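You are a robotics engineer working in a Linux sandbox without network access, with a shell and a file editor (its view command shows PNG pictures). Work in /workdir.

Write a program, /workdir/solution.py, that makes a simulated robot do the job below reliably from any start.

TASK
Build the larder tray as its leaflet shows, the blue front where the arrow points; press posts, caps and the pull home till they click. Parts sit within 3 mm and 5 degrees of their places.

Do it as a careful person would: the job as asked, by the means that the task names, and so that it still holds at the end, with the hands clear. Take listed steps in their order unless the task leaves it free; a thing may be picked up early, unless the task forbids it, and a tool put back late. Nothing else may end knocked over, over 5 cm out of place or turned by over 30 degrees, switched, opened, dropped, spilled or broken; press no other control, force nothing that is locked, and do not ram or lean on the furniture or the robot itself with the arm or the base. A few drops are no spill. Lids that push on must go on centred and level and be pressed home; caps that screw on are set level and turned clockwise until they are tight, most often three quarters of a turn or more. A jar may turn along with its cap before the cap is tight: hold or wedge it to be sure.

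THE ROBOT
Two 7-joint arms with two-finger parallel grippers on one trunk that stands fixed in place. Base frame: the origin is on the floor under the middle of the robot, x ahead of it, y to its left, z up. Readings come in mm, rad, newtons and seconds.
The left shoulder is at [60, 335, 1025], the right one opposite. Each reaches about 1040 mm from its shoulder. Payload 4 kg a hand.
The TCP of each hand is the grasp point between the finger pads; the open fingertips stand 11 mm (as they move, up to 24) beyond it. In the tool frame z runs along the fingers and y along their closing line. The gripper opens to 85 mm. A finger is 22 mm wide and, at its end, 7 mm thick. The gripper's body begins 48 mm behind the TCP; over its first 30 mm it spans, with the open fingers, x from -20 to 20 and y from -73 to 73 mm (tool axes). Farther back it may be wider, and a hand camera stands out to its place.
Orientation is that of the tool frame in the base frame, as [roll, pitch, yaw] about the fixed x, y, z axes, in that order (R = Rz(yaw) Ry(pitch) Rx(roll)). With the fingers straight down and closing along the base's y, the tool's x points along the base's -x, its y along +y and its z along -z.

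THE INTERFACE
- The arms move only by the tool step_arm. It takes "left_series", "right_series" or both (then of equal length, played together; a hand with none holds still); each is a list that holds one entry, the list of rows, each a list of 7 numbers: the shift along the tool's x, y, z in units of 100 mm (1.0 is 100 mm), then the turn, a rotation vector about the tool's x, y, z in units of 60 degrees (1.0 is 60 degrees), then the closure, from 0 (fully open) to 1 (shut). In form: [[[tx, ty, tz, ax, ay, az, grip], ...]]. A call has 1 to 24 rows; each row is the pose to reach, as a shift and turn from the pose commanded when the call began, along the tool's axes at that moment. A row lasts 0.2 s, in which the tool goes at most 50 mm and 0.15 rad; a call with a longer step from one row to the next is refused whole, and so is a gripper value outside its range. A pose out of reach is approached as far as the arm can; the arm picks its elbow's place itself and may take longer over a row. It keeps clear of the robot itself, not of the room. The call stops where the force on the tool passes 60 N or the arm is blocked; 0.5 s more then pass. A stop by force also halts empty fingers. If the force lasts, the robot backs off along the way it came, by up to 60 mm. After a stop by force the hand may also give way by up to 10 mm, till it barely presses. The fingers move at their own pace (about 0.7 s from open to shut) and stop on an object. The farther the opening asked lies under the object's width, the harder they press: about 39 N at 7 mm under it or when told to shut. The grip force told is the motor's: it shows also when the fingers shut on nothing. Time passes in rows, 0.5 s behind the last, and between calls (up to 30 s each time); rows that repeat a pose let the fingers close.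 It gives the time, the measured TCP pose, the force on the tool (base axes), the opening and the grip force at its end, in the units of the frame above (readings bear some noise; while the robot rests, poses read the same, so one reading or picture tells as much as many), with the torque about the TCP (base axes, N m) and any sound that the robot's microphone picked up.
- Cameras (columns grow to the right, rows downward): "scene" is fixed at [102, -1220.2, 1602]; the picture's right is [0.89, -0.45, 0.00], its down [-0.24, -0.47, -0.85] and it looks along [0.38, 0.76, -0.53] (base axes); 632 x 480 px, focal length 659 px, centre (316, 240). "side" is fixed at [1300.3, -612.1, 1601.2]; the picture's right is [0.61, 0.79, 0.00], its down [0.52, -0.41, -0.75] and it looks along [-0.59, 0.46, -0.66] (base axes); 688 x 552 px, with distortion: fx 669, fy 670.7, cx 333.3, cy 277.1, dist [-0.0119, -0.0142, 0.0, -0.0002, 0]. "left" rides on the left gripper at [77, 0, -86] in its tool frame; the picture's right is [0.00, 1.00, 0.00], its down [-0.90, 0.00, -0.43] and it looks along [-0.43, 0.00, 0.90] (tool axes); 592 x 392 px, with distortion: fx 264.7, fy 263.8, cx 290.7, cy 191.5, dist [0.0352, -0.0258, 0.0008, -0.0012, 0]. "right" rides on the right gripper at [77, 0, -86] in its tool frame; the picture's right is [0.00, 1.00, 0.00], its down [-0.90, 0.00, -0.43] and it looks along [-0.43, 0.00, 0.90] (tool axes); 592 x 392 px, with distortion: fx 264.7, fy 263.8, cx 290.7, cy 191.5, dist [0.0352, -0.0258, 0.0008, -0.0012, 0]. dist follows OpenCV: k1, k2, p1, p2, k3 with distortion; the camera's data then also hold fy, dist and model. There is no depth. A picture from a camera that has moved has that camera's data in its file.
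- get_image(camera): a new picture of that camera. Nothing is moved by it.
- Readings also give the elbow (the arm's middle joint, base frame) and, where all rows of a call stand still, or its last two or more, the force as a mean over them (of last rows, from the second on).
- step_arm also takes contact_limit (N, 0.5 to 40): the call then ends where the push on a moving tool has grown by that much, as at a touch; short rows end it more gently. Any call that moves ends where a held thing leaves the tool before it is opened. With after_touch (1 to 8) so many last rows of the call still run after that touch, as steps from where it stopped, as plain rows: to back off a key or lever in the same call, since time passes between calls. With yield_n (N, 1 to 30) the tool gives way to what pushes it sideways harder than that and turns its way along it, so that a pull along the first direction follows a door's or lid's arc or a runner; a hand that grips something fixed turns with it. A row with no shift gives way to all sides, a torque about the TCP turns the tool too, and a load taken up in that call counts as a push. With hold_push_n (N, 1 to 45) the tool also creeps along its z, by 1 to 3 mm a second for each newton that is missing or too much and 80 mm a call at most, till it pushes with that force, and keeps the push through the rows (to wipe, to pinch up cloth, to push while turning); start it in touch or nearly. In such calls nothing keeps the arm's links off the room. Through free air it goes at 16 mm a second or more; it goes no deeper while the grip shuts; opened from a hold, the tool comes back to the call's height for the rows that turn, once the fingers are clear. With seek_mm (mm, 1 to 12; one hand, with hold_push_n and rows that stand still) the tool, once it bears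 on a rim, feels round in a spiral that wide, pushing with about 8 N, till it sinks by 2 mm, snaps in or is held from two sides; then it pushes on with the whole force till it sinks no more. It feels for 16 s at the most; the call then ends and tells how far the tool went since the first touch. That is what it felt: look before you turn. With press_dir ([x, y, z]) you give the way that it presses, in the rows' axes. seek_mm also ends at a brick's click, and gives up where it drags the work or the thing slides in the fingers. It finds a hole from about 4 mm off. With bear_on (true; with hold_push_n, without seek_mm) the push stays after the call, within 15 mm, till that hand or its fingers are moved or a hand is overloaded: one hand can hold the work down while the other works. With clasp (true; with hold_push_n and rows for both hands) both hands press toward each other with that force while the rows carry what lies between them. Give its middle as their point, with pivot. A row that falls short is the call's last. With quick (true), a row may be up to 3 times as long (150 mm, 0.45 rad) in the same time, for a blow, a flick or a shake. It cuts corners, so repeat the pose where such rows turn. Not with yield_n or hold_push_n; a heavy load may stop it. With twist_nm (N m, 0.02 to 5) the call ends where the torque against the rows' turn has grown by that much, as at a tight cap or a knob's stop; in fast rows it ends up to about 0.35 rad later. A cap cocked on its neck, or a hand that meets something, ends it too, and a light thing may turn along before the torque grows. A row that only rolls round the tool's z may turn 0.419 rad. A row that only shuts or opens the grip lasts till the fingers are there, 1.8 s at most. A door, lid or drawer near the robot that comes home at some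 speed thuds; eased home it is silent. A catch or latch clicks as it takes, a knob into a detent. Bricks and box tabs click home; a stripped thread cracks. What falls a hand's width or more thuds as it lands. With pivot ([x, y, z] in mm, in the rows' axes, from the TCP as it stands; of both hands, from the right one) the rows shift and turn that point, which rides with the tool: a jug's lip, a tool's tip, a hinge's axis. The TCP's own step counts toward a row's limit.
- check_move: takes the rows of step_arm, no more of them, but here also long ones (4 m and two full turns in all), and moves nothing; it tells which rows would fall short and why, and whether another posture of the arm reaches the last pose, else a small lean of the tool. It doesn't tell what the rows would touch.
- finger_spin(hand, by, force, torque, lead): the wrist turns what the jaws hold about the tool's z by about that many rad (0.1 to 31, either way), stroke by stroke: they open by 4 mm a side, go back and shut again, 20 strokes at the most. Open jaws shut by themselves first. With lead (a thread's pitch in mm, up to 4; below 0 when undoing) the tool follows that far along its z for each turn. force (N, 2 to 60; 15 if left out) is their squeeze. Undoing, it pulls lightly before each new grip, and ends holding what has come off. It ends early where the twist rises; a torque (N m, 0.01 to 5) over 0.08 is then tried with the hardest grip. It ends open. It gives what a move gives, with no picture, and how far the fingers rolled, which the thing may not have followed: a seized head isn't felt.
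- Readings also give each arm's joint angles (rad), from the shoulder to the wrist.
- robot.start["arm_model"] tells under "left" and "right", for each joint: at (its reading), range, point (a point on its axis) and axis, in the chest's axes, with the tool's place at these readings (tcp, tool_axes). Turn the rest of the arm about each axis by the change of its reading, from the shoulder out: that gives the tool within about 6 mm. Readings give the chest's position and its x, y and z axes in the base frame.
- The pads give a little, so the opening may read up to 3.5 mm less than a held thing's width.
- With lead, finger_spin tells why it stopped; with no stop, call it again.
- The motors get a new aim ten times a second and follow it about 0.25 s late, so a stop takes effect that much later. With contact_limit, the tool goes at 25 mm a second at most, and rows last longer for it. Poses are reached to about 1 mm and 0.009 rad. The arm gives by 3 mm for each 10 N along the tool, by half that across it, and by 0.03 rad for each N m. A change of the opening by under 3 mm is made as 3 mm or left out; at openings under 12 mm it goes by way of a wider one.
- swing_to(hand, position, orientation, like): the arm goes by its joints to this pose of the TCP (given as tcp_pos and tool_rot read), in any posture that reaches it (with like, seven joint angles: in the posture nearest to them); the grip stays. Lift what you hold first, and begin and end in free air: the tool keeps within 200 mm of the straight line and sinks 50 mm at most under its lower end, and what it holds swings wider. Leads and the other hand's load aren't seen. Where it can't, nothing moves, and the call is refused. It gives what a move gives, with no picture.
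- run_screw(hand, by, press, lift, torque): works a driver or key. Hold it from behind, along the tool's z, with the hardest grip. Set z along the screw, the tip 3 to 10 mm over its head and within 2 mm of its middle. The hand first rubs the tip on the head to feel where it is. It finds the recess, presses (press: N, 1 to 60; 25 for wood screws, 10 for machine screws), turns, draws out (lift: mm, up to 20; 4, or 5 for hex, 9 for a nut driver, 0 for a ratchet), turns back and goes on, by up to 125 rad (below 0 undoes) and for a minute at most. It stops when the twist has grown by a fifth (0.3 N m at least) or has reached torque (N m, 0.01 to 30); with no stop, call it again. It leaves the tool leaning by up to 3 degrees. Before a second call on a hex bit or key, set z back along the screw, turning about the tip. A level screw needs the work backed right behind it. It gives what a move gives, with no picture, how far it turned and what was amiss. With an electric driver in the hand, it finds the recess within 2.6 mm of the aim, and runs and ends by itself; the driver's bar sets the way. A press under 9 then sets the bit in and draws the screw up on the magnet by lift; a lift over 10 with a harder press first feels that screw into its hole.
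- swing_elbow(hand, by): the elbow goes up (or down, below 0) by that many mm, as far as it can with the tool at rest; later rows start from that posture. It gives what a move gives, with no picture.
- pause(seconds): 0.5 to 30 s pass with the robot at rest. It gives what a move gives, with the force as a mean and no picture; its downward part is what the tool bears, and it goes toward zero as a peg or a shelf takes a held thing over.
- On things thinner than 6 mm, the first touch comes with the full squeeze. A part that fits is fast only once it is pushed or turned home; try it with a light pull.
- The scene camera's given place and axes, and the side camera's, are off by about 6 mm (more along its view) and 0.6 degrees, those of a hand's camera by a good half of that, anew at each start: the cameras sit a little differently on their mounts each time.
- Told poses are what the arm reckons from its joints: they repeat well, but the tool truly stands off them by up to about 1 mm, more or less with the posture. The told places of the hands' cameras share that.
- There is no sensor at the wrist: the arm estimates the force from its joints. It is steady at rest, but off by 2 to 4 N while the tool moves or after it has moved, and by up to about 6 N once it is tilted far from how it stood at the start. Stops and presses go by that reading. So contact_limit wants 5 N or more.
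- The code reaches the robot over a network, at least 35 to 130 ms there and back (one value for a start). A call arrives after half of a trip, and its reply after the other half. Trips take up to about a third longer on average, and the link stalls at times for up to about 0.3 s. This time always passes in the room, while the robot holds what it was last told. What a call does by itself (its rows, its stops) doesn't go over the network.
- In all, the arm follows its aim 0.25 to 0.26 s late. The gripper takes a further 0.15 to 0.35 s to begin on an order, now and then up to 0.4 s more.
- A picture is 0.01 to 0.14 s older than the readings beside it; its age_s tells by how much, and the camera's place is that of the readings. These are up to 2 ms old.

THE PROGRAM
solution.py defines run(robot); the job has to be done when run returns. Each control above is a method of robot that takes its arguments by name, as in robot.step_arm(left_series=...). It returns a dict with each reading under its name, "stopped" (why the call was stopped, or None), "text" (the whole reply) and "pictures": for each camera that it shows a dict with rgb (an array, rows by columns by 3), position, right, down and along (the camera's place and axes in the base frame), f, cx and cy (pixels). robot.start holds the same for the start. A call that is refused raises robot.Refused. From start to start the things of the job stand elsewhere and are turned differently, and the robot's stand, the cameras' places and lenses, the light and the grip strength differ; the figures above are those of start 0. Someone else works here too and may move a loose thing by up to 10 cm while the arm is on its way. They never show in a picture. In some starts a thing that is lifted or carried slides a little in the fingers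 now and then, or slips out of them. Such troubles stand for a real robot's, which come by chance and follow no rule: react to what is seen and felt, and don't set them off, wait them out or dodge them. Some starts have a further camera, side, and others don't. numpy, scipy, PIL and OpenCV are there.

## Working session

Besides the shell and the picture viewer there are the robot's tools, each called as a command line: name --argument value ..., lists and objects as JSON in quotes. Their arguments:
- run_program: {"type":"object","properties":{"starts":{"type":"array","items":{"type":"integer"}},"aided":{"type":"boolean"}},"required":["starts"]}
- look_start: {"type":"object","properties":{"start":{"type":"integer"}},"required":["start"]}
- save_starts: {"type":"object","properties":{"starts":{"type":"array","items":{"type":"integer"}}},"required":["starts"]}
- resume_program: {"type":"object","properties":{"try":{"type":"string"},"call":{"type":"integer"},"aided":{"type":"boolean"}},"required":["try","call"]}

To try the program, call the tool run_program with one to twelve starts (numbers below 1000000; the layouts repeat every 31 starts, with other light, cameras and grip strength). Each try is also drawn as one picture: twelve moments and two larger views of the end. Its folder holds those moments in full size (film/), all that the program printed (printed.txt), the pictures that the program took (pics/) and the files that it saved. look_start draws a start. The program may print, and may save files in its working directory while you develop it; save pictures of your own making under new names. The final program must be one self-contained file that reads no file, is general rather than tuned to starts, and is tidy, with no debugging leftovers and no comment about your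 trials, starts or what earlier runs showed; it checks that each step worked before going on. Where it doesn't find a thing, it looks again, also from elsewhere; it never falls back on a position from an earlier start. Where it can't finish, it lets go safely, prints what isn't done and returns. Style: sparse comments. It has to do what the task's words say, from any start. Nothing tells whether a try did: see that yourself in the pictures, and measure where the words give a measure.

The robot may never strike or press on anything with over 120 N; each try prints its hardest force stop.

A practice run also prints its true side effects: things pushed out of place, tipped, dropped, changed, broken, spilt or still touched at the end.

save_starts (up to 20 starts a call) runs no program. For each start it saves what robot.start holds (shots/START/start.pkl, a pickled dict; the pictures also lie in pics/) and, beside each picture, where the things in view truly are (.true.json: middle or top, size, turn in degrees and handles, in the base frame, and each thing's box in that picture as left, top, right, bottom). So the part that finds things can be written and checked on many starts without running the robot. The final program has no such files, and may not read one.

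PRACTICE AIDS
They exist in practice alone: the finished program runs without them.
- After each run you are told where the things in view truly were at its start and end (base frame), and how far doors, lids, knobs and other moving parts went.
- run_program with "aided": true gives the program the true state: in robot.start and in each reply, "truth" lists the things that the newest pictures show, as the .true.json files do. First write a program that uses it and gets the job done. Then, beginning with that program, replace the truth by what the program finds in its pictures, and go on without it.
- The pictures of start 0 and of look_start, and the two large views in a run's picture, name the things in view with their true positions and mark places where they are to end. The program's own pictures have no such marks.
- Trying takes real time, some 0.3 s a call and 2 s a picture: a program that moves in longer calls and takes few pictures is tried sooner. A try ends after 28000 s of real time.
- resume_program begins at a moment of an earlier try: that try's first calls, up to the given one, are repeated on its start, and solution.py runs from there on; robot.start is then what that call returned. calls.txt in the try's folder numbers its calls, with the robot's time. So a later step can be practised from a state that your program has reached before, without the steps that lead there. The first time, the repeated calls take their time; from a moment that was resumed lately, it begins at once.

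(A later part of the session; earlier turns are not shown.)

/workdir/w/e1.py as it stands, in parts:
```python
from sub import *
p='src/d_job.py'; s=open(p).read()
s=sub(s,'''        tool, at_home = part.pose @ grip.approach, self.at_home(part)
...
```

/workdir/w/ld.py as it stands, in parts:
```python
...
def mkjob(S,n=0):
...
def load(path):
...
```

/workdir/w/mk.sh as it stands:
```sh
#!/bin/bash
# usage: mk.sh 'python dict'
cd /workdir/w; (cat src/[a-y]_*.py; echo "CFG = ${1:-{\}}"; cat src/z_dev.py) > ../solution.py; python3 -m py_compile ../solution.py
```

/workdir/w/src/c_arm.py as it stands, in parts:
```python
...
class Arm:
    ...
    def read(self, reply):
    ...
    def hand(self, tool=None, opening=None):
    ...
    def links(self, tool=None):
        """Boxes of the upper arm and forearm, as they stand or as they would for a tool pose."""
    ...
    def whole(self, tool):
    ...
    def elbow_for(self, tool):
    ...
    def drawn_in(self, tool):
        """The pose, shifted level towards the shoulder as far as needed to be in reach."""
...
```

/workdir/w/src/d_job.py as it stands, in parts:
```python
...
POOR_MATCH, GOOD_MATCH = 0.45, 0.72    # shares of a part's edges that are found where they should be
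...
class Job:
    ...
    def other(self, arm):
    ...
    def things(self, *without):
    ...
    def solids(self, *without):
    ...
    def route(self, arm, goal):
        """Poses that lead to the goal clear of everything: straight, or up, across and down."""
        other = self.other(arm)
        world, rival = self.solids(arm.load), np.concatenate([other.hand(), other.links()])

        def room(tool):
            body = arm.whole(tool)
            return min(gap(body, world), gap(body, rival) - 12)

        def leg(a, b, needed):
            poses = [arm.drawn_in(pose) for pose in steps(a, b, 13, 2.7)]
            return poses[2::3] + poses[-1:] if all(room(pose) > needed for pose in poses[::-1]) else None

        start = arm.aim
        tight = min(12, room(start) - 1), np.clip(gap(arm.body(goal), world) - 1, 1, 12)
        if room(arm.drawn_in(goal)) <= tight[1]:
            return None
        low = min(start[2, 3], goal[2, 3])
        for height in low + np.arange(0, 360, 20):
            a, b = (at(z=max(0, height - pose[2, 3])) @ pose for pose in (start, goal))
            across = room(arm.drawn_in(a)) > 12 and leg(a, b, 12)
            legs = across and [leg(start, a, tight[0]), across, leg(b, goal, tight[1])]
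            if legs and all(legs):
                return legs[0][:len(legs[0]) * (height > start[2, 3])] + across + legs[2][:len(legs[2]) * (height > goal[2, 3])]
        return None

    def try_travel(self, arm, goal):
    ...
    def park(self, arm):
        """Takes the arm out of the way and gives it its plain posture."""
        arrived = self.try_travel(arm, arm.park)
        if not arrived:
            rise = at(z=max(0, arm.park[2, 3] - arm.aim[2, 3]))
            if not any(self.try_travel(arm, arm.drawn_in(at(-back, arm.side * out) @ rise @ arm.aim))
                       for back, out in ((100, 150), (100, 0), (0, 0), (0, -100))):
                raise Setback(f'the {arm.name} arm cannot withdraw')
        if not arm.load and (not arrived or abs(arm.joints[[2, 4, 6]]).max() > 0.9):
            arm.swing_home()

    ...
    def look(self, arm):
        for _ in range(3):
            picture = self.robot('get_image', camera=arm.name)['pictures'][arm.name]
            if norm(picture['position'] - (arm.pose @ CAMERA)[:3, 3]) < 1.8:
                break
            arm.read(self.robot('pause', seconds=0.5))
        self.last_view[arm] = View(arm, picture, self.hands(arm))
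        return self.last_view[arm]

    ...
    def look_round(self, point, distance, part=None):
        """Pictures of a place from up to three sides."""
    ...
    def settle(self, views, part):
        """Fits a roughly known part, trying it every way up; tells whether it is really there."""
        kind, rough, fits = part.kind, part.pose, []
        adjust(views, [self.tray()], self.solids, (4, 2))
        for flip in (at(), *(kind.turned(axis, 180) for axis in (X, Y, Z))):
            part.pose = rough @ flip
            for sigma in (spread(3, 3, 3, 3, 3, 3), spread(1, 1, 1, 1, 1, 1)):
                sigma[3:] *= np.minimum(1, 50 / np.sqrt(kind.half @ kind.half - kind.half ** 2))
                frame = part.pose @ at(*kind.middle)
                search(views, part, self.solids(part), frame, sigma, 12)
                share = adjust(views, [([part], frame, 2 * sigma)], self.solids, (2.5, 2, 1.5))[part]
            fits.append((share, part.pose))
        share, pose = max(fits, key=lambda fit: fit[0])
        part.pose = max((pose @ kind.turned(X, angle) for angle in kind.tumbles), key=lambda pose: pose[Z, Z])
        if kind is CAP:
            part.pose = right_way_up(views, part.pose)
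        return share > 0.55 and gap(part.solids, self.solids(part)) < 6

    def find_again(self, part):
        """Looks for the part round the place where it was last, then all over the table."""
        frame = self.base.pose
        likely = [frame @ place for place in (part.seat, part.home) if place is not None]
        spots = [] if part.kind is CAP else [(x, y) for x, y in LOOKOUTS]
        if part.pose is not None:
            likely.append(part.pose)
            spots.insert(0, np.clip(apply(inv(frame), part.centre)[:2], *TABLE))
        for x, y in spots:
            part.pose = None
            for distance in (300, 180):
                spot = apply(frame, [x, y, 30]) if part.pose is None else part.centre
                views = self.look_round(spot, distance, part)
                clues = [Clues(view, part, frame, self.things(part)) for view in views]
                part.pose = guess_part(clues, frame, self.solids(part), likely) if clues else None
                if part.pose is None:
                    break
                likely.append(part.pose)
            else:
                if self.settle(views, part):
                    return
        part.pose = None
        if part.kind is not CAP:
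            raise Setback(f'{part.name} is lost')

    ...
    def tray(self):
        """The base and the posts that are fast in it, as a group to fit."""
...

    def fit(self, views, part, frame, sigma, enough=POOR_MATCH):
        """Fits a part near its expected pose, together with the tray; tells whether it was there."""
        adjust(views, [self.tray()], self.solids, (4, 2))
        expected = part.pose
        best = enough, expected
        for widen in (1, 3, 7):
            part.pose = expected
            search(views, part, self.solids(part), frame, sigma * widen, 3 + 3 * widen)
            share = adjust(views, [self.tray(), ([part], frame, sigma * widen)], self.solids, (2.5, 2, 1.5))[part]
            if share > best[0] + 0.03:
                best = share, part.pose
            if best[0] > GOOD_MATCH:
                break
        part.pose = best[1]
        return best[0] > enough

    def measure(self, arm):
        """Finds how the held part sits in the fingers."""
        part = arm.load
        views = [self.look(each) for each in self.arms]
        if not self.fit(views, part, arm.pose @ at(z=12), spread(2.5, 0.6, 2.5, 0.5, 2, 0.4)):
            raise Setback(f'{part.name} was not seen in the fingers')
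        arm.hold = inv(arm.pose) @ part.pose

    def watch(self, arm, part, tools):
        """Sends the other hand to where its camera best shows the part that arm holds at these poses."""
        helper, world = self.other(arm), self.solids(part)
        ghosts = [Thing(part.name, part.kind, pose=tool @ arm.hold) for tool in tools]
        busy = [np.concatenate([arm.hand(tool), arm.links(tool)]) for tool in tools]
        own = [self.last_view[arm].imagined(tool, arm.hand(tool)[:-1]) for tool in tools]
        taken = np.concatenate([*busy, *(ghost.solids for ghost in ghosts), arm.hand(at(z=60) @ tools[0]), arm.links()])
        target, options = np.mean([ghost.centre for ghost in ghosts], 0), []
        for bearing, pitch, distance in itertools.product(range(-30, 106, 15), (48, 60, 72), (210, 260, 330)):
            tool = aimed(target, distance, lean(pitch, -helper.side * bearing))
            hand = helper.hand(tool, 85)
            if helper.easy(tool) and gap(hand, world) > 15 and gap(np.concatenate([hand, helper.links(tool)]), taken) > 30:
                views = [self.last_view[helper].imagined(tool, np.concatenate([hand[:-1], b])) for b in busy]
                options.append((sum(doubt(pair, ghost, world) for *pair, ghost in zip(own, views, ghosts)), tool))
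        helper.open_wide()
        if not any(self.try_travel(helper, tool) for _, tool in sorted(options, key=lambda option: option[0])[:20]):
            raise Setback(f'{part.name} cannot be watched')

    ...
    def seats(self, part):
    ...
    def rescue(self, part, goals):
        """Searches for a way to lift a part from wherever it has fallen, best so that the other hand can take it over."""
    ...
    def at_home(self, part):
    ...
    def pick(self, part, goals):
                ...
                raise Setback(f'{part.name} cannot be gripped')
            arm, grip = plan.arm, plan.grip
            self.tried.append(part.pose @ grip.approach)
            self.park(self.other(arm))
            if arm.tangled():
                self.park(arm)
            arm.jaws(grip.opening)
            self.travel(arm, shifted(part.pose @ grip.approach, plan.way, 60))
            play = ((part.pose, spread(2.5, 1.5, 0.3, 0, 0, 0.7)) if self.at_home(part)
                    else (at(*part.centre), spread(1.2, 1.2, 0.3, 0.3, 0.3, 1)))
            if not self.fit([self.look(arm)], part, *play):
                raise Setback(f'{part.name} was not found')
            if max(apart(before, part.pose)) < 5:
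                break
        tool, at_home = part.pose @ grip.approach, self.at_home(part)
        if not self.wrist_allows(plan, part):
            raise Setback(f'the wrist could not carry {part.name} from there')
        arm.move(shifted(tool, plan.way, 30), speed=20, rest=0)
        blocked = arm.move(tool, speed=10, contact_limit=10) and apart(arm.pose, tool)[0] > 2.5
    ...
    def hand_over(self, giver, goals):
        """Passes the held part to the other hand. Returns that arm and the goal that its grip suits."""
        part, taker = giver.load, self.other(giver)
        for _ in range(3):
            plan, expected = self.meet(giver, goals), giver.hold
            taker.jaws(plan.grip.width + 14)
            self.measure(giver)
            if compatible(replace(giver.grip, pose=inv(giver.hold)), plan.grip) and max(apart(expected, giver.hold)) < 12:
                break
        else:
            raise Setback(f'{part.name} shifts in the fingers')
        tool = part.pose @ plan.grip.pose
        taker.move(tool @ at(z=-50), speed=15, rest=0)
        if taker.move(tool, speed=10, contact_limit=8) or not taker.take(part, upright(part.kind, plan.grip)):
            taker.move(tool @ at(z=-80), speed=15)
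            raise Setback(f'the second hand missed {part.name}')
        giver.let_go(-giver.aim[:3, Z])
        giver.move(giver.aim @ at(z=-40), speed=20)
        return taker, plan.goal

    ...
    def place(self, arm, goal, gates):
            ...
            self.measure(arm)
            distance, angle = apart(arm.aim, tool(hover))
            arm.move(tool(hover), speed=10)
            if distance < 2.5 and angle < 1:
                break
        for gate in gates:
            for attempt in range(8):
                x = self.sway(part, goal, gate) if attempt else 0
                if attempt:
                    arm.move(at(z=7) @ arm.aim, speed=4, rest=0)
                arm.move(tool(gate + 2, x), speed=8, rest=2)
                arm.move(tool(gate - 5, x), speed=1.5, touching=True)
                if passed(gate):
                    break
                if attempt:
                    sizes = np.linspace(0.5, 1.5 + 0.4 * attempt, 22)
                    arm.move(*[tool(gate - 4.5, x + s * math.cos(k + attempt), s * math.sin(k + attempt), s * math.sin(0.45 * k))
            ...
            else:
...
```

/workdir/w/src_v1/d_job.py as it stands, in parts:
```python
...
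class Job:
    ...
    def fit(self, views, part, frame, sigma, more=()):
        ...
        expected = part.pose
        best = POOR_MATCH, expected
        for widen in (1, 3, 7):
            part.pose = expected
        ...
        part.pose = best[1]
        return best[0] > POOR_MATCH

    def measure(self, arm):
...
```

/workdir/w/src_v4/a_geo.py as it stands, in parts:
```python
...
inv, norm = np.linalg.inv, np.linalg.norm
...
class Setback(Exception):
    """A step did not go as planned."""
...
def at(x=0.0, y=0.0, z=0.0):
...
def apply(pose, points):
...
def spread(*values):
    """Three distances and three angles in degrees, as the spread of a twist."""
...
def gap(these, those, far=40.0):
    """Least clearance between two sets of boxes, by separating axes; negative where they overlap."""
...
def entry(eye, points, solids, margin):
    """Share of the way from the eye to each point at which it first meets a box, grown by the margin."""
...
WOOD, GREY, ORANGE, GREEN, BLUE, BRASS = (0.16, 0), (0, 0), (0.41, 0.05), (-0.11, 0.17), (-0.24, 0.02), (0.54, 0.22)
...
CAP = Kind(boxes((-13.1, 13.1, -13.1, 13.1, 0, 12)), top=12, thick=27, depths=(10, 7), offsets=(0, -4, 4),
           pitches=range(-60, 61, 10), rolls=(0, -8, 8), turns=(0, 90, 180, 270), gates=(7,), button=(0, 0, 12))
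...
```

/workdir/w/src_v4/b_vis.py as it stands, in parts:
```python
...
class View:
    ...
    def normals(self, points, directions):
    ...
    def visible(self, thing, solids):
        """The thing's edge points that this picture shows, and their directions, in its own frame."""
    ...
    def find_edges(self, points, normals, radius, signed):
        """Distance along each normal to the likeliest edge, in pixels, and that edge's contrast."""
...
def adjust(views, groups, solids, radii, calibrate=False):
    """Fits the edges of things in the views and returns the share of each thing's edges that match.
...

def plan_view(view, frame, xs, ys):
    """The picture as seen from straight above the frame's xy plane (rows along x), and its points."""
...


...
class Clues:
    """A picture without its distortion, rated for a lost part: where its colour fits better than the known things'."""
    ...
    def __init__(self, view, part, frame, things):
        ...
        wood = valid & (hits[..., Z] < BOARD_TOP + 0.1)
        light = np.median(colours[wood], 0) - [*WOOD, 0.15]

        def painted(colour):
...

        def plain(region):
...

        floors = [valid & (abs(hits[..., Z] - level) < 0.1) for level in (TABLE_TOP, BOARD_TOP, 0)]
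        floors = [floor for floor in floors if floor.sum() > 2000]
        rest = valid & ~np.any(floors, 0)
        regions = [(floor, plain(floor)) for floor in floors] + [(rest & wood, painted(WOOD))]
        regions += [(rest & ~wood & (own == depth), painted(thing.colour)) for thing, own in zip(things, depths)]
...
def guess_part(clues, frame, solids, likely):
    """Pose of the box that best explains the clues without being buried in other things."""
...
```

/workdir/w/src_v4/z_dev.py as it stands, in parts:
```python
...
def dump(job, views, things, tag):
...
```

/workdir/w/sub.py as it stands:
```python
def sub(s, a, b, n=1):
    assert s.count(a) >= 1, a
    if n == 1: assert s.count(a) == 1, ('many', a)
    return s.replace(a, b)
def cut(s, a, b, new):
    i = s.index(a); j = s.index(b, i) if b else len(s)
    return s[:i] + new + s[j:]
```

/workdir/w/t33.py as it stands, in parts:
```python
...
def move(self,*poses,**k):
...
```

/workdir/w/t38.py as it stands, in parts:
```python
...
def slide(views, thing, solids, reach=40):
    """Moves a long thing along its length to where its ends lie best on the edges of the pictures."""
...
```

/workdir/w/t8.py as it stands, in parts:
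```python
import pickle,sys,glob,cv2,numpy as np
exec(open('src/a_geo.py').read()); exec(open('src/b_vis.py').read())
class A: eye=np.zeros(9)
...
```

View /workdir/w/o.jpg

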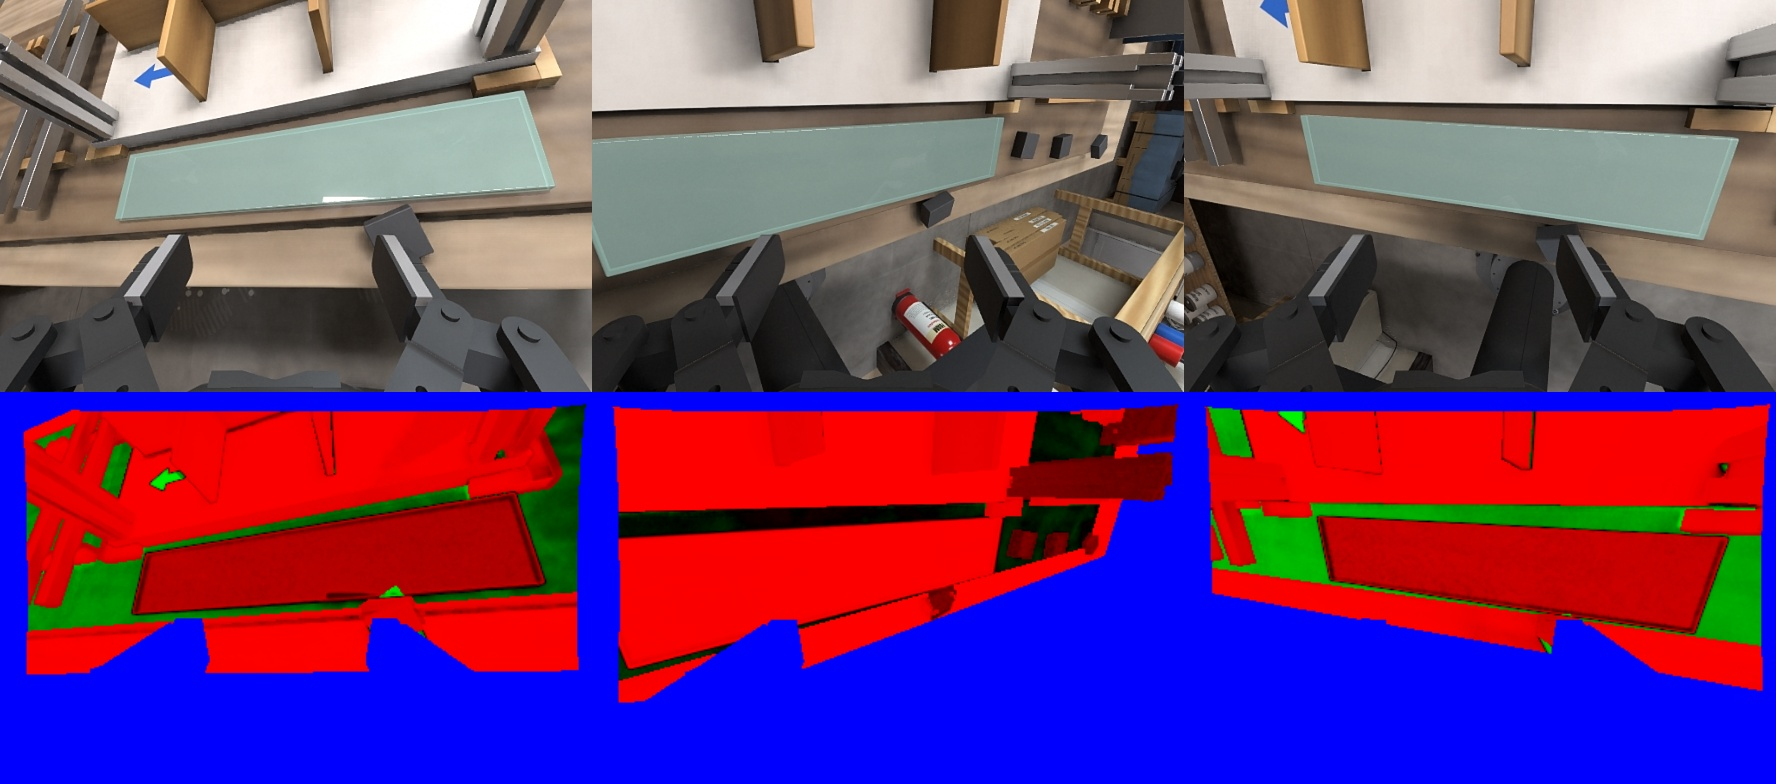

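```bash
cd /workdir/w; cat > e2.py <<'EOF'
from sub import *
p='src/b_vis.py'; s=open(p).read()
s=sub(s,'''def plan_view(''','''def slide(views, thing, solids):
    """Shifts a long thing along its length if its ends match better there, which its long edges cannot tell."""
    start = thing.pose

    def score(shift):
        thing.pose, total = start @ at(shift), -(shift / 20) ** 2
        for view in views:
            points, directions = view.visible(thing, solids)
            across = abs(directions[:, X]) < 0.5
            if across.any():
                points = apply(thing.pose, points[across])
                offsets, contrast = view.find_edges(points, view.normals(points, directions[across] @ start[:3, :3].T), 1.5, False)
                total += (contrast / (contrast + 10) * (abs(offsets) < 0.9) - 0.25).sum()
        return total

    shift = max(range(-40, 41), key=score) if thing.kind.half[X] > 40 else 0
    thing.pose = start @ at(shift) if abs(shift) > 2 else start
    return abs(shift) > 2


def plan_view(''')
s=sub(s,'''        light = np.median(colours[wood], 0) - [*WOOD, 0.15]
''','''        bare = valid if part.pose is None else valid & (entry(self.eye, rays, part.solids, 8) > depth)
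        light = np.median(colours[wood & bare], 0) - [*WOOD, 0.15]
''')
s=sub(s,'''        floors = [floor for floor in floors if floor.sum() > 2000]
''','''        floors = [floor for floor in floors if (floor & bare).sum() > 1500]
''')
s=sub(s,"[(floor, plain(floor)) for floor in floors]","[(floor, plain(floor & bare)) for floor in floors]")
open(p,'w').write(s)

p='src/d_job.py'; s=open(p).read()
s=sub(s,'''        kind, rough, fits = part.kind, part.pose, []
        adjust(views, [self.tray()], self.solids, (4, 2))
''','''        kind, fits = part.kind, []
        adjust(views, [self.tray()], self.solids, (4, 2))
        rough = part.pose
''')
s=sub(s,'''                share = adjust(views, [([part], frame, 2 * sigma)], self.solids, (2.5, 2, 1.5))[part]
            fits.append((share, part.pose))
        share, pose = max(fits, key=lambda fit: fit[0])
''','''                share = adjust(views, [([part], frame, 2 * sigma)], self.solids, (2.5, 2, 1.5))[part]
                if not fits:
                    slide(views, part, self.solids(part))
                    rough = part.pose
            fits.append((share, part.pose))
        share, pose = max(fits, key=lambda fit: fit[0])
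        floors = np.concatenate([self.base.solids, self.fixtures.solids[:2]])
        pose = at(z=min(3, -gap(pose @ kind.solids, floors, 0))) @ pose
''')
s=cut(s,'''        for x, y in spots:
            part.pose = None''','''        part.pose = None
        if part.kind is not CAP:''','''        for x, y in spots:
            part.pose, views, clues = None, [], []
            for distance in (300, max(180, 1.6 * part.kind.half[X])):
                spot = apply(frame, [x, y, 30]) if part.pose is None else part.centre
                views += self.look_round(spot, distance, part)
                clues += [Clues(view, part, frame, self.things(part)) for view in views[len(clues):]]
                if clues:
                    part.pose = guess_part(clues, frame, self.solids(part), likely)
                    likely.append(part.pose)
            if clues and self.settle(views, part):
                return
''')
s=sub(s,"def fit(self, views, part, frame, sigma, enough=POOR_MATCH):","def fit(self, views, part, frame, sigma, good=GOOD_MATCH):")
s=sub(s,"        best = enough, expected\n","        best = POOR_MATCH, expected\n")
s=sub(s,"if best[0] > GOOD_MATCH:","if best[0] > good:")
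s=sub(s,"return best[0] > enough\n","return best[0] > POOR_MATCH\n")
s=cut(s,"    def measure(","    def watch(",'''    def measure(self, arm, afresh=False):
        """Finds how the held part sits in the fingers."""
        part, views = arm.load, [self.look(each) for each in self.arms]
        play = arm.pose @ at(z=12), spread(2.5, 0.6, 2.5, 0.5, 2, 0.4)
        seen = self.fit(views, part, *play)
        if afresh and slide(views, part, self.solids(part)):
            seen = self.fit(views, part, *play)
        if not seen:
            raise Setback(f'{part.name} was not seen in the fingers')
        arm.hold = inv(arm.pose) @ part.pose

''')
s=sub(s,'''            play = ((part.pose, spread(2.5, 1.5, 0.3, 0, 0, 0.7)) if self.at_home(part)
                    else (at(*part.centre), spread(1.2, 1.2, 0.3, 0.3, 0.3, 1)))
''','''            play = ((part.pose, spread(2.5, 1.5, 0.3, 0, 0, 0.7)) if self.at_home(part) else
                    (at(*part.centre), spread(1.2, 1.2, 0.3, 0.3, 0.3, 1), GOOD_MATCH if part.kind is CAP else POOR_MATCH))
''')
s=sub(s,'''            self.measure(giver)
''','''            self.measure(giver, afresh=True)
''')
s=sub(s,'''        for _ in range(3):
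            self.measure(arm)
            distance''','''        for look in range(3):
            self.measure(arm, afresh=not look)
            distance''')
s=sub(s,'''                if attempt:
                    arm.move(at(z=7) @ arm.aim, speed=4, rest=0)
''','''                if attempt:
                    arm.move(at(z=7) @ arm.aim, speed=4, rest=attempt == 3)
                if attempt == 3:
                    self.measure(arm, afresh=True)
''')
open(p,'w').write(s)
EOF
python3 e2.py; cat > t40.py <<'EOF'
exec(open('/workdir/w/ld.py').read())
# replays find_again on recorded views: run part far-views / near-views
def redo(run,k,groups):
    views=[];clues=[];job=None
    for g in groups:
        for n in g:
            j,v,P=load(f'/workdir/runs/{run}/p{n:04d}.pkl')
            if job is None:
                job=j; part=job.parts[k]; part.pose=None; likely=[job.base.pose@p for p in (part.seat,part.home) if p is not None]
            v.arm=job.arms[P['arm']=='right']; views.append(v); clues.append(Clues(v,part,job.base.pose,job.things(part)))
        t=time.time(); part.pose=guess_part(clues,job.base.pose,job.solids(part),likely); likely.append(part.pose)
        print(apply(inv(job.base.pose),part.centre).round(),round(time.time()-t),end=' ')
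    t=time.time(); ok=job.settle(views,part); tr=min(P['truth'],key=lambda t:norm(part.centre-t['centre']))
    print(ok,np.array(tr['centre'])-part.centre,part.pose[Z,:3],'gap',round(gap(part.solids,job.solids(part)),1),round(time.time()-t),flush=True)
    return job,part
if __name__=='__main__':
    import glob
    def near(run,a,b): return [n for n in range(a,b+1) if os.path.exists(f'/workdir/runs/{run}/p{n:04d}.pkl')]
    R='030_start1007'
    redo(R,5,[near(R,290,302),near(R,303,311)])
    redo(R,8,[near(R,450,460),near(R,461,469)])
    redo(R,8,[near(R,482,492),near(R,493,503)])
    job,part=redo(R,8,[near(R,585,598),near(R,599,610)])
    for a in job.arms: a.aim=a.pose=a.park
    t=time.time(); P=job.rescue(part,job.seats(part)); print(P and (P.cost,P.grip.width,P.grip.roll,P.grip.opening),time.time()-t)
    pickle.dump(part.pose,open('pane.pkl','wb'))
EOF
OMP_NUM_THREADS=1 python3 t40.py; cut -c1-900 t33.out | tail -n +6
```

```text
[   0. -146.   49.] 3 [   0. -146.   50.] 5 True [ 0.2  -0.53  0.23] [-0.41  0.78  0.47] gap -1.2 14
[-21. 420.  16.] 3 [-18. 420.  17.] 5 True [-0.31 -0.44  2.33] [ 0.   -0.01  1.  ] gap 0.3 15
[-22. 420.  17.] 3 [-23. 421.  16.] 5 True [ 0.27 -0.07  2.33] [-0.    0.01  1.  ] gap -0.2 15
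[-147.  -15.  -12.] 3 [-148.  -15.  -13.] 5 True [0.03 0.23 0.28] [0.   1.   0.01] gap -0.0 14
None 23.827513933181763
```

```bash
cd /workdir/w; cut -c1-1000 t33.out | tail -n +6; cat > t41.py <<'EOF'
exec(open('/workdir/w/ld.py').read())
job=mkjob(pickle.load(open('/workdir/runs/030_start1007/s0584.pkl','rb')))
for a in job.arms: a.pose=a.aim; a.elbow=a.elbow_for(a.aim)
L,R=job.arms; L.opening=20; L.elbow=np.array([338,44,1159.])
print(R.aim.round(2), L.aim.round(2))
rival=np.concatenate([L.hand(),L.links()])
for dz in (0,20,40,80,160): print(dz,gap(R.whole(at(z=dz)@R.aim),rival),gap(R.whole(at(z=dz)@R.aim),job.solids()))
print(job.route(R,R.park) is not None, job.route(L,L.park) is not None)
EOF
python3 t41.py; grep -n "check:" ../runs/030_start1007/log.txt | cut -c1-250
```

```text
side pane 2 507 3:r58/c13/r-0>l6/c9/r0 4:l58/c15/r-0>r6/c10/r0 5:l58/c21/r-5>r6/c9/r0 6:r58/c31/r0>l6/c0/r0 7:l58/c16/r0>r6/c9/r0 8:l6/c14/r0 9:l58/c16/r0>r6/c9/r0 10:l6/c6/r0 11:r6/c0/r0 15:l58/c16/r0>r6/c7/r0 16:l58/c15/r-0>r6/c9/r0 17:l58/c15/r-0>r6/c9/r0 18:r6/c7/r0 19:r6/c12/r0 20:l6/c13/r-2 21:l58/c15/r-0>r6/c10/r0 22:r58/c15/r-0>l6/c10/r0 25:l58/c15/r-0>r6/c7/r0 26:l6/c11/r0 27:l58/c15/r-0>r6/c9/r0 28:l58/c15/r-0>r6/c9/r0 29:l58/c17/r-0>r6/c7/r0 30:l58/c15/r-0>r6/c9/r0 31:l6/c10/r0 32:l6/c16/r0 33:l58/c14/r-0>r6/c10/r0 34:l6/c8/r0 35:r58/c30/r-10>l6/c9/r0
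[[  0.3    0.26   0.92 519.22]
 [  0.08  -0.97   0.25  -8.72]
 [  0.95   0.    -0.31 917.87]
 [  0.     0.     0.     1.  ]] [[  0.17  -0.98   0.13 613.1 ]
 [ -0.78  -0.06   0.62  26.4 ]
 [ -0.59  -0.21  -0.78 916.1 ]
 [  0.     0.     0.     1.  ]]
0 26.56156447651213 40.0
20 16.05250318143422 40.0
40 15.252816399327301 40.0
80 -24.368844414503158 40.0
160 -62.78328607607316 40.0
False True
```

```bash
cd /workdir/w; cat > e3.py <<'EOF'
from sub import *
p='src/d_job.py'; s=open(p).read()
s=cut(s,"        arrived = self.try_travel(arm, arm.park)\n","        if not arm.load and (not arrived",'''        other = self.other(arm)
        for _ in range(2):
            arrived, rise = self.try_travel(arm, arm.park), at(z=max(0, arm.park[Z, 3] - arm.aim[Z, 3]))
            if arrived or any(self.try_travel(arm, arm.drawn_in(at(-back, arm.side * out) @ rise @ arm.aim))
                              for back, out in ((100, 150), (100, 0), (0, 0), (0, -100))):
                break
            self.try_travel(arm, arm.drawn_in(arm.aim @ at(z=-100)))
            if not other.load:
                self.try_travel(other, other.park)
        else:
            raise Setback(f'the {arm.name} arm cannot withdraw')
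''')
open(p,'w').write(s)
EOF
python3 e3.py; ./mk.sh '{"halt":4,"stop":"side pane 1","drop":{"post 1":[0.4],"post 2":[0.6],"post 3":[0.8],"post 4":[0.3],"long divider":[0.45],"cross divider 1":[0.3],"cross divider 2":[0.75]}}'
```

```text
(no output)
```

run_program --starts '[2]' --aided true

```text
start 2: the program ran to its end; ended at 1199 s after 690 calls; force stops 0; side effects: none; picture: runs/031_start2/film.png
truly, at the start (base frame, mm): side pane middle [695.0, 390.0, 785.0], turned 0.0 degrees; gallery rail middle [695.0, 235.0, 770.0], turned 0.0 degrees; side pane middle [695.0, 340.0, 785.0], turned 0.0 degrees; gallery rail middle [695.0, 187.0, 770.0], turned 0.0 degrees; front panel middle [763.0, -448.0, 803.0], turned -90.0 degrees; back panel middle [763.0, -396.0, 803.0], turned -90.0 degrees; long divider middle [695.0, 288.0, 781.0], turned 0.0 degrees; cross divider middle [763.0, -344.0, 781.0], turned -90.0 degrees; cross divider middle [763.0, -292.0, 781.0], turned -90.0 degrees; corner post middle [625.0, -271.0, 811.0], turned -90.0 degrees; post cap middle [567.0, -437.0, 758.0], turned -94.0 degrees; corner post middle [625.0, -327.0, 811.0], turned -90.0 degrees; post cap middle [556.0, -216.0, 758.0], turned -92.0 degrees; corner post middle [625.0, -383.0, 811.0], turned -90.0 degrees; post cap middle [518.0, -393.0, 753.0], turned 169.0 degrees; corner post middle [625.0, -439.0, 811.0], turned -90.0 degrees
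truly, at the end (base frame, mm): side pane middle [695.0, 390.0, 785.0], turned 0.0 degrees; gallery rail middle [695.0, 235.0, 770.0], turned 0.0 degrees; side pane middle [695.0, 340.0, 785.0], turned 0.0 degrees; gallery rail middle [695.0, 187.0, 770.0], turned 0.0 degrees; front panel middle [763.0, -448.0, 803.0], turned -90.0 degrees; back panel middle [763.0, -396.0, 803.0], turned -90.0 degrees; long divider middle [715.0, -31.0, 788.0], turned -90.0 degrees; cross divider middle [715.0, 19.0, 788.0], turned -90.0 degrees; cross divider middle [715.0, -80.0, 788.0], turned -90.0 degrees; corner post middle [805.0, 119.0, 814.0], turned -90.0 degrees; post cap middle [567.0, -437.0, 758.0], turned -94.0 degrees; corner post middle [805.0, -181.0, 814.0], turned 179.0 degrees; post cap middle [556.0, -216.0, 758.0], turned -92.0 degrees; corner post middle [625.0, 119.0, 814.0], turned -90.0 degrees; post cap middle [518.0, -392.0, 752.0], turned 172.0 degrees; corner post middle [625.0, -181.0, 814.0], turned 180.0 degrees
Setback: post 1 dropped on purpose at 5/12
  settle[122] post 1 True shares [0.74 0.63 0.63 0.74] odds -0.03 at [-13.   9.  13.] up [-1.    0.01 -0.01] gap 0.0 moved 4 true[-0.45 -0.74 -0.21] yaw -56.0 tilt 90
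  rescue post 1: right cost 10/7 w 26/32 roll -0 dir [-0.01  0.74 -0.67] patch [-7.  0. -0.] strain [-30.  64.  58.] (24s)
  handed[146] to left w 26 cost 0 goal True
Setback: post 2 dropped on purpose at 10/16
  settle[218] post 2 True shares [0.79 0.61 0.61 0.79] odds 0.19 at [  84. -135.   13.] up [ 0.01  1.   -0.  ] gap -0.0 moved 7 true[-1.46 -0.81  0.13] yaw 143.0 tilt 90
  rescue post 2: right cost 10/8 w 26/39 roll 0 dir [ 0.45  0.61 -0.66] patch [0. 7. 1.] strain [-10.  41.  39.] (27s)
  handed[244] to left w 26 cost 9 goal True
Setback: post 3 dropped on purpose at 11/14
  settle[317] post 3 True shares [0.61 0.74 0.76 0.61] odds 0.26 at [-90. 141.  13.] up [ 0.  1. -0.] gap -0.0 moved 4 true[-0.19 -0.97  0.21] yaw 24.0 tilt 90
  rescue post 3: right cost 9/8 w 26/33 roll 0 dir [-0.01  0.75 -0.66] patch [0. 7. 0.] strain [-19.  51.  52.] (19s)
  handed[344] to left w 26 cost 0 goal True
Setback: post 4 dropped on purpose at 2/7
  settle[412] post 4 True shares [0.65 0.82 0.81 0.65] odds 0.62 at [ -91. -272.   11.] up [ 1.   -0.01 -0.  ] gap 0.3 moved 2 true[-0.07 -0.58  0.7 ] yaw -77.0 tilt 90
  rescue post 4: right cost 14/7 w 26/38 roll 0 dir [-0.01 -0.01 -1.  ] patch [ 3. -0. -4.] strain [-52.  52.  89.] (21s)
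  handed[438] to left w 26 cost 0 goal True
   [486] heard: thud
Setback: long divider dropped on purpose at 9/20
  settle[506] long divider True shares [0.74 0.91 0.91 0.74] odds 0.89 at [-18. 134.   8.] up [-0.03  1.   -0.03] gap 0.0 moved 2 true[-0.59  0.19  0.16] yaw -50.0 tilt 91
  rescue long divider: left cost 19/15 w 50/61 roll 0 dir [ 0.04 -0.   -1.  ] patch [0. 0. 0.] strain [-66.  66.  31.] (26s)
  handed[530] to right w 6 cost 9 goal True
Setback: cross divider 1 dropped on purpose at 3/11
  settle[581] cross divider 1 True shares [0.93 0.8  0.8  0.93] odds 0.70 at [  43. -262.   12.] up [-0. -0.  1.] gap -0.2 moved 2 true[-0.65  0.45  0.9 ] yaw -90.0 tilt 0
Setback: cross divider 2 dropped on purpose at 11/15
  settle[654] cross divider 2 True shares [0.84 0.95 0.95 0.84] odds 0.80 at [-0. 12. 44.] up [-0.  0.  1.] gap -0.9 moved 1 true[-0.77 -0.02  1.44] yaw -90.0 tilt 0
halted
end 690 1731
```

```bash
cd /workdir/w; grep -v "^ *fit.*seat\[" ../runs/031_start2/log.txt | cut -c1-170 | grep -v "guess\|setback at\|purpose\|settle\|rescue" | head -70; cut -c1-1000 t33.out | tail -n +7; cp -r src src_v5; ./mk.sh '{"halt":4,"drop":{"side pane 1":[0.45],"side pane 2":[0.7],"back panel":[0.55],"front panel":[0.6],"rail 1":[0.5],"rail 2":[0.75],"cap 1":[0.5],"cap 2":[0.3],"cap 3":[0.8],"pull":[0.4]}}'
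```

```text
[715.43 -30.22 767.72] 0.030349270227449595 [array([2.2 , 1.08, 7.69]), array([ 0.92, -4.8 ,  1.79])]
  cap[42-51] spot [-197. -363.  -12.] q [0.8] [-196.85 -362.32  -15.6 ] up [-0.55  0.1   0.83] true[-0.78 -0.36  0.88] yaw 169.0 tilt 35
  cap[51-63] spot [-166. -115.  -12.] q [0.87] [-165.27 -116.84   -9.79] up [ 0.02 -0.    1.  ] 
  cap[63-74] spot [-159. -183.  -12.] q [0.94] [-159.07 -186.09   -9.85] up [ 0. -0.  1.] true[-0.46  0.39  0.13] yaw -92.0 tilt 0
  cap[74-86] spot [-149. -409.  -12.] q [0.89] [-148.27 -407.22   -9.69] up [0.02 0.01 1.  ] true[-0.38  0.52 -0.03] yaw -94.0 tilt 0
  plan cap 1: left cost 10/0 w 27/36 roll 0 dir [ 0.8  -0.14 -0.58] patch [0. 0. 2.] strain [-22.  55.  35.] (1s)
  plan cap 2: left cost 8/0 w 27/36 roll 0 dir [ 0.33 -0.04 -0.94] patch [0. 0. 2.] strain [-39.  42.  38.] (1s)
  plan cap 3: left cost 8/0 w 27/36 roll 0 dir [ 0.34 -0.01 -0.94] patch [0. 0. 2.] strain [-50.  55.  43.] (1s)
  plan cap 4: right cost 8/0 w 27/36 roll 0 dir [ 0.32 -0.04 -0.95] patch [0. 0. 2.] strain [-9.  9.  9.] (0s)
== post 1 call 86 t=140.1 real=121 robot=96
  plan post 1: left cost 9/4 w 26/35 roll 0 dir [ 0.   -0.57 -0.82] patch [ 0.  0. 33.] strain [-47.  60.  33.] (0s)
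  fit[93] t=158 post 1 q=0.78/0.81 moved[-0.98  0.37 -0.02  0.    0.    0.32]  true[ 0.42 -0.1  -0.2 ] yaw -90.0 tilt 0
== setback call 101 t=168.3 real=147 robot=121
== post 1 call 122 t=198.7 real=207 robot=143
  plan post 1: none
  fit[126] t=233 post 1 q=0.72/0.95 moved[-0.12 -0.72  0.27 -0.19  0.21 -0.1 ]  true[-1.01 -1.01 -0.15] yaw -56.0 tilt 90
== hand-over call 131 t=240.7 real=260 robot=171
   [136] check: left hand would fall short: row 8, 9 (row 8: the arm would meet the other arm; short by 11.0 mm and 0.052 rad; no clear posture reaches the last pose from
  fit[139] t=248 post 1 q=0.76/0.99 moved[-0.17 -0.26 -0.18  0.21  0.45  0.46]  true[-0.51 -1.01 -0.08] yaw -63.0 tilt 71
  handed[146] to left w 26 cost 0 goal True
   [178] heard: snap
== post 2 call 179 t=301.1 real=372 robot=278
  plan post 2: right cost 11/0 w 26/35 roll 0 dir [-0.    0.34 -0.94] patch [ 0.  0. 32.] strain [-56.  63.  89.] (0s)
  fit[187] t=315 post 2 q=0.79/0.97 moved[-0.26 -0.57 -0.09  0.    0.   -0.  ]  true[-0.33  0.84 -0.13] yaw -90.0 tilt 0
== setback call 195 t=326.4 real=407 robot=312
== post 2 call 218 t=367.7 real=478 robot=349
  plan post 2: none
  fit[224] t=406 post 2 q=0.77/0.98 moved[-0.64 -0.24  0.16  0.17  0.29  0.07]  true[-1.87 -0.7   0.52] yaw 143.0 tilt 90
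== hand-over call 229 t=413.8 real=545 robot=389
   [234] check: left hand would fall short: row 9, 10, 11, 12, 13 (row 9: the arm would meet the other arm; short by 21.0 mm and 0.087 rad; no clear posture reaches the l
  fit[237] t=422 post 2 q=0.75/0.99 moved[ 0.19  0.3  -0.08 -0.01 -0.78 -0.25]  true[-0.43 -1.47  0.27] yaw 142.0 tilt 101
  handed[244] to left w 26 cost 9 goal True
   [277] heard: snap
== post 3 call 278 t=473.8 real=647 robot=485
  plan post 3: right cost 8/0 w 26/35 roll 0 dir [-0.    0.34 -0.94] patch [ 0.  0. 32.] strain [-59.  67.  95.] (0s)
  fit[285] t=486 post 3 q=0.83/0.00 moved[ 0.05 -0.75 -0.21  0.    0.    0.07]  true[-0.67  1.02 -0.01] yaw -90.0 tilt 0
== setback call 293 t=498.4 real=676 robot=514
== post 3 call 317 t=533.6 real=738 robot=543
  plan post 3: none
  fit[324] t=579 post 3 q=0.87/0.96 moved[ 0.41 -0.46  0.49  0.11 -0.27  0.03]  true[ 0.02 -1.45  0.76] yaw 24.0 tilt 90
== hand-over call 329 t=586.3 real=794 robot=580
  fit[337] t=594 post 3 q=0.66/0.99 moved[ 0.03 -0.92  0.68  0.06 -0.15 -0.2 ]  true[-0.31 -0.91  1.05] yaw -36.0 tilt 80
  handed[344] to left w 26 cost 0 goal True
   [375] heard: snap
== post 4 call 376 t=651.1 real=907 robot=686
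  plan post 4: right cost 0/0 w 26/35 roll 0 dir [ 0.34  0.   -0.94] patch [ 0.  0. 32.] strain [-25.  26.  12.] (0s)
  fit[384] t=665 post 4 q=0.78/0.90 moved[-1.09 -0.21 -0.16 -0.    0.    0.69]  true[ 0.44  0.48 -0.06] yaw -90.0 tilt 0
== setback call 392 t=676.2 real=937 robot=716
== post 4 call 412 t=704.4 real=996 robot=742
  plan post 4: none
  fit[418] t=742 post 4 q=0.73/0.84 moved[-0.09  0.17  0.99 -0.06 -0.09  0.2 ]  true[-0.23 -1.58  0.86] yaw -77.0 tilt 90
== hand-over call 423 t=749.8 real=1059 robot=783
  fit[431] t=759 post 4 q=0.72/0.94 moved[-0.56  0.29  0.42  0.11  0.22 -0.02]  true[-0.91 -2.26 -0.26] yaw -136.0 tilt 55
  handed[438] to left w 26 cost 0 goal True
   [471] heard: snap
== long divider call 472 t=813.9 real=1171 robot=887
  plan long divider: left cost 6/0 w 6/15 roll 0 dir [ 0.34  0.   -0.94] patch [ 0.  0. 13.] strain [-26.  26.   4.] (0s)
  fit[478] t=822 long divider q=0.91/0.93 moved[ 0.03 -0.21 -0.12  0.    0.    0.04]  true[-0.29  0.44  0.4 ] yaw 0.0 tilt 0
   [486] heard: thud
== setback call 486 t=834.0 real=1193 robot=908
== long divider call 506 t=862.5 real=1255 robot=930
  plan long divider: none
  fit[510] t=896 long divider q=0.89/0.96 moved[ 0.11 -0.13  0.21 -0.06  0.03  0.21]  true[-0.5   0.41  0.27] yaw -50.0 tilt 91
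== hand-over call 515 t=907.7 real=1318 robot=966
  fit[523] t=918 long divider q=0.82/0.97 moved[ 0.58 -0.38 -0.28 -0.47 -0.05 -0.16]  true[-0.91 -0.35 -0.44] yaw -21.0 tilt 48
  handed[530] to right w 6 cost 9 goal True
== cross divider 1 call 547 t=953.6 real=1396 robot=1034
  plan cross divider 1: right cost 9/9 w 6/15 roll 0 dir [ 0.34  0.   -0.94] patch [-30.   0.  13.] strain [-31.  31.   3.] (0s)
  fit[553] t=963 cross divider 1 q=0.94/0.93 moved[-0.16 -0.05 -0.07 -0.    0.    0.01]  true[-0.41  0.24  0.35] yaw -90.0 tilt 0
== setback call 561 t=973.4 real=1418 robot=1055
back panel 172 4:r6/c51/r60>l6/c18/r0 5:r6/c55/r58>l6/c30/r0 6:l6/c30/r32>r6/c4/r0 7:r6/c28/r2 8:l6/c16/r19>r6/c4/r0 9:r6/c38/r-37>l6/c18/r0 16: FAIL( way for the right arm) 17:r6/c53/r57>l6/c10/r0 18:r6/c30/r34>l6/c9/r0 19:r6/c24/r2 20:r6/c4/r0 21:r6/c8/r0 22:r6/c0/r0 27:r6/c31/r-26>l6/c0/r0 28:r6/c19/r-1>l6/c0/r0 29:r6/c50/r54>l6/c8/r0 30:r6/c47/r58>l6/c8/r0 31:r6/c32/r-40>l6/c8/r0 32:l6/c0/r0 33:r6/c0/r0
front panel 345 3:r6/c22/r17>l6/c6/r0 4:r6/c48/r-45>l6/c0/r0 5:r6/c36/r38>l6/c0/r0 6:r6/c0/r0 7:l6/c39/r47>r6/c8/r0 8:l6/c30/r37>r6/c8/r0 9:l6/c3/r0 10:l6/c44/r-43>r6/c3/r0 16:r6/c47/r-59>l6/c6/r0 17:l6/c32/r35>r6/c4/r0 18:r6/c56/r60>l6/c6/r0 19:l6/c53/r56>r6/c9/r0 20:r6/c20/r-25>l6/c6/r0 21:l6/c3/r0 22:r6/c2/r0 26:r6/c38/r-39>l6/c4/r0 27:r6/c32/r26>l6/c4/r0 28:r6/c44/r49>l6/c4/r0 29:r6/c31/r32>l6/c0/r0 30:r6/c66/r59>l6/c4/r0 31:l6/c34/r44>r6/c16/r0 32:l6/c28/r36>r6/c10/r0 33:l6/c3/r0 34:l6/c15/r12>r6/c8/r0
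rail 1 133 4:r12/c18/r0 5:r12/c19/r0 6:r12/c12/r0 7:r12/c2/r0 8:r12/c15/r0 9: FAIL(il 1 cannot be gripped) 10:r12/c15/r0 11:r12/c3/r0 16:r12/c12/r0 17:r12/c38/r-8 18:r12/c6/r0 19:r12/c6/r0 20:r12/c14/r0 21:r12/c18/r0 22:r12/c13/r0 23:r12/c8/r0 28:l12/c24/r0>r12/c12/r0>l12/c10/r0 29:r12/c36/r0>l12/c8/r0 30:l12/c4/r0 31:l12/c8/r0 32:r12/c13/r0>l12/c10/r0 33:l12/c29/r0 34:l12/c18/r0 35:r12/c34/r-7>l12/c4/r0
rail 2 142 3:l12/c21/r-9>r12/c7/r0 4:l12/c16/r-8 5:l12/c0/r0 6:l12/c5/r0 7:l12/c7/r0 8:l12/c0/r0 9:l12/c12/r0 10:r12/c31/r-10>l12/c4/r0 11:l12/c0/r0 15:l12/c12/r-8 16:l12/c31/r0>r12/c0/r0 17:l12/c2/r0 18:l12/c7/r0 19:l12/c4/r0 20:l12/c12/r0 21:r12/c29/r-9>l12/c7/r0 22:l12/c0/r0 23:l12/c0/r0 28:l12/c24/r-8 29:l12/c11/r1>r12/c7/r0 30:l12/c8/r0 31:l12/c12/r0 32:l12/c12/r0 33:l12/c12/r0 34:l12/c19/r0 35:r12/c0/r0
cap 1 408 0:r27/c3/r0 1:r27/c3/r0 2:r27/c3/r0 3:r27/c3/r0 4:r27/c4/r0 5:r26/c13/r-0>l27/c9/r0 6: FAIL(ap 1 cannot be gripped) 7: FAIL(ap 1 cannot be gripped) 8: FAIL(ap 1 cannot be gripped) 9: FAIL(ap 1 cannot be gripped) 10:l27/c3/r0 11:l27/c4/r0 12:l27/c7/r0 13:l27/c6/r0 14:l27/c6/r0 15:l27/c3/r0 16:l27/c4/r0 17:r26/c28/r0>l27/c6/r0 18: FAIL(ap 1 cannot be gripped) 19: FAIL(ap 1 cannot be gripped) 20: FAIL(ap 1 cannot be gripped) 21: FAIL(ap 1 cannot be gripped) 22:l27/c1/r0 23:l27/c0/r0 24:l27/c0/r0 25:l27/c0/r0 26:l27/c0/r0 27:l27/c0/r0 28:l27/c0/r0 29:r27/c20/r0 30: FAIL(ap 1 cannot be gripped) 31:l12/c21/r-1>r27/c12/r0 32: FAIL(ap 1 cannot be gripped) 33: FAIL(ap 1 cannot be gripped) 34:l27/c4/r0 35:l27/c12/r0
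cap 4 218 0:r27/c0/r0 1:r27/c0/r0 2:r27/c0/r0 3:r27/c0/r0 4:r27/c0/r0 5:r27/c0/r0 6:r27/c0/r0 7:r27/c0/r0 8:r26/c12/r-0>l27/c9/r0 9:r27/c1/r0 10:r26/c13/r-0>l27/c9/r0 11:l26/c7/r-0>r27/c0/r0 12:r27/c0/r0 13:r27/c0/r0 14:r27/c0/r0 15:r27/c0/r0 16:r27/c0/r0 17:r27/c0/r0 18:r27/c0/r0 19:r27/c1/r0 20:r26/c12/r-0>l27/c9/r0 21:r27/c0/r0 22:r26/c12/r0>l27/c9/r0 23: FAIL(ap 4 cannot be gripped) 24:r27/c0/r0 25:r27/c0/r0 26:r27/c0/r0 27:r27/c0/r0 28:r27/c0/r0 29:l27/c0/r0 30:l27/c0/r0 31:l27/c1/r0 32:r26/c12/r0>l27/c6/r0 33:r27/c1/r0 34:r27/c0/r0 35:l12/c43/r-22>r27/c9/r0
```

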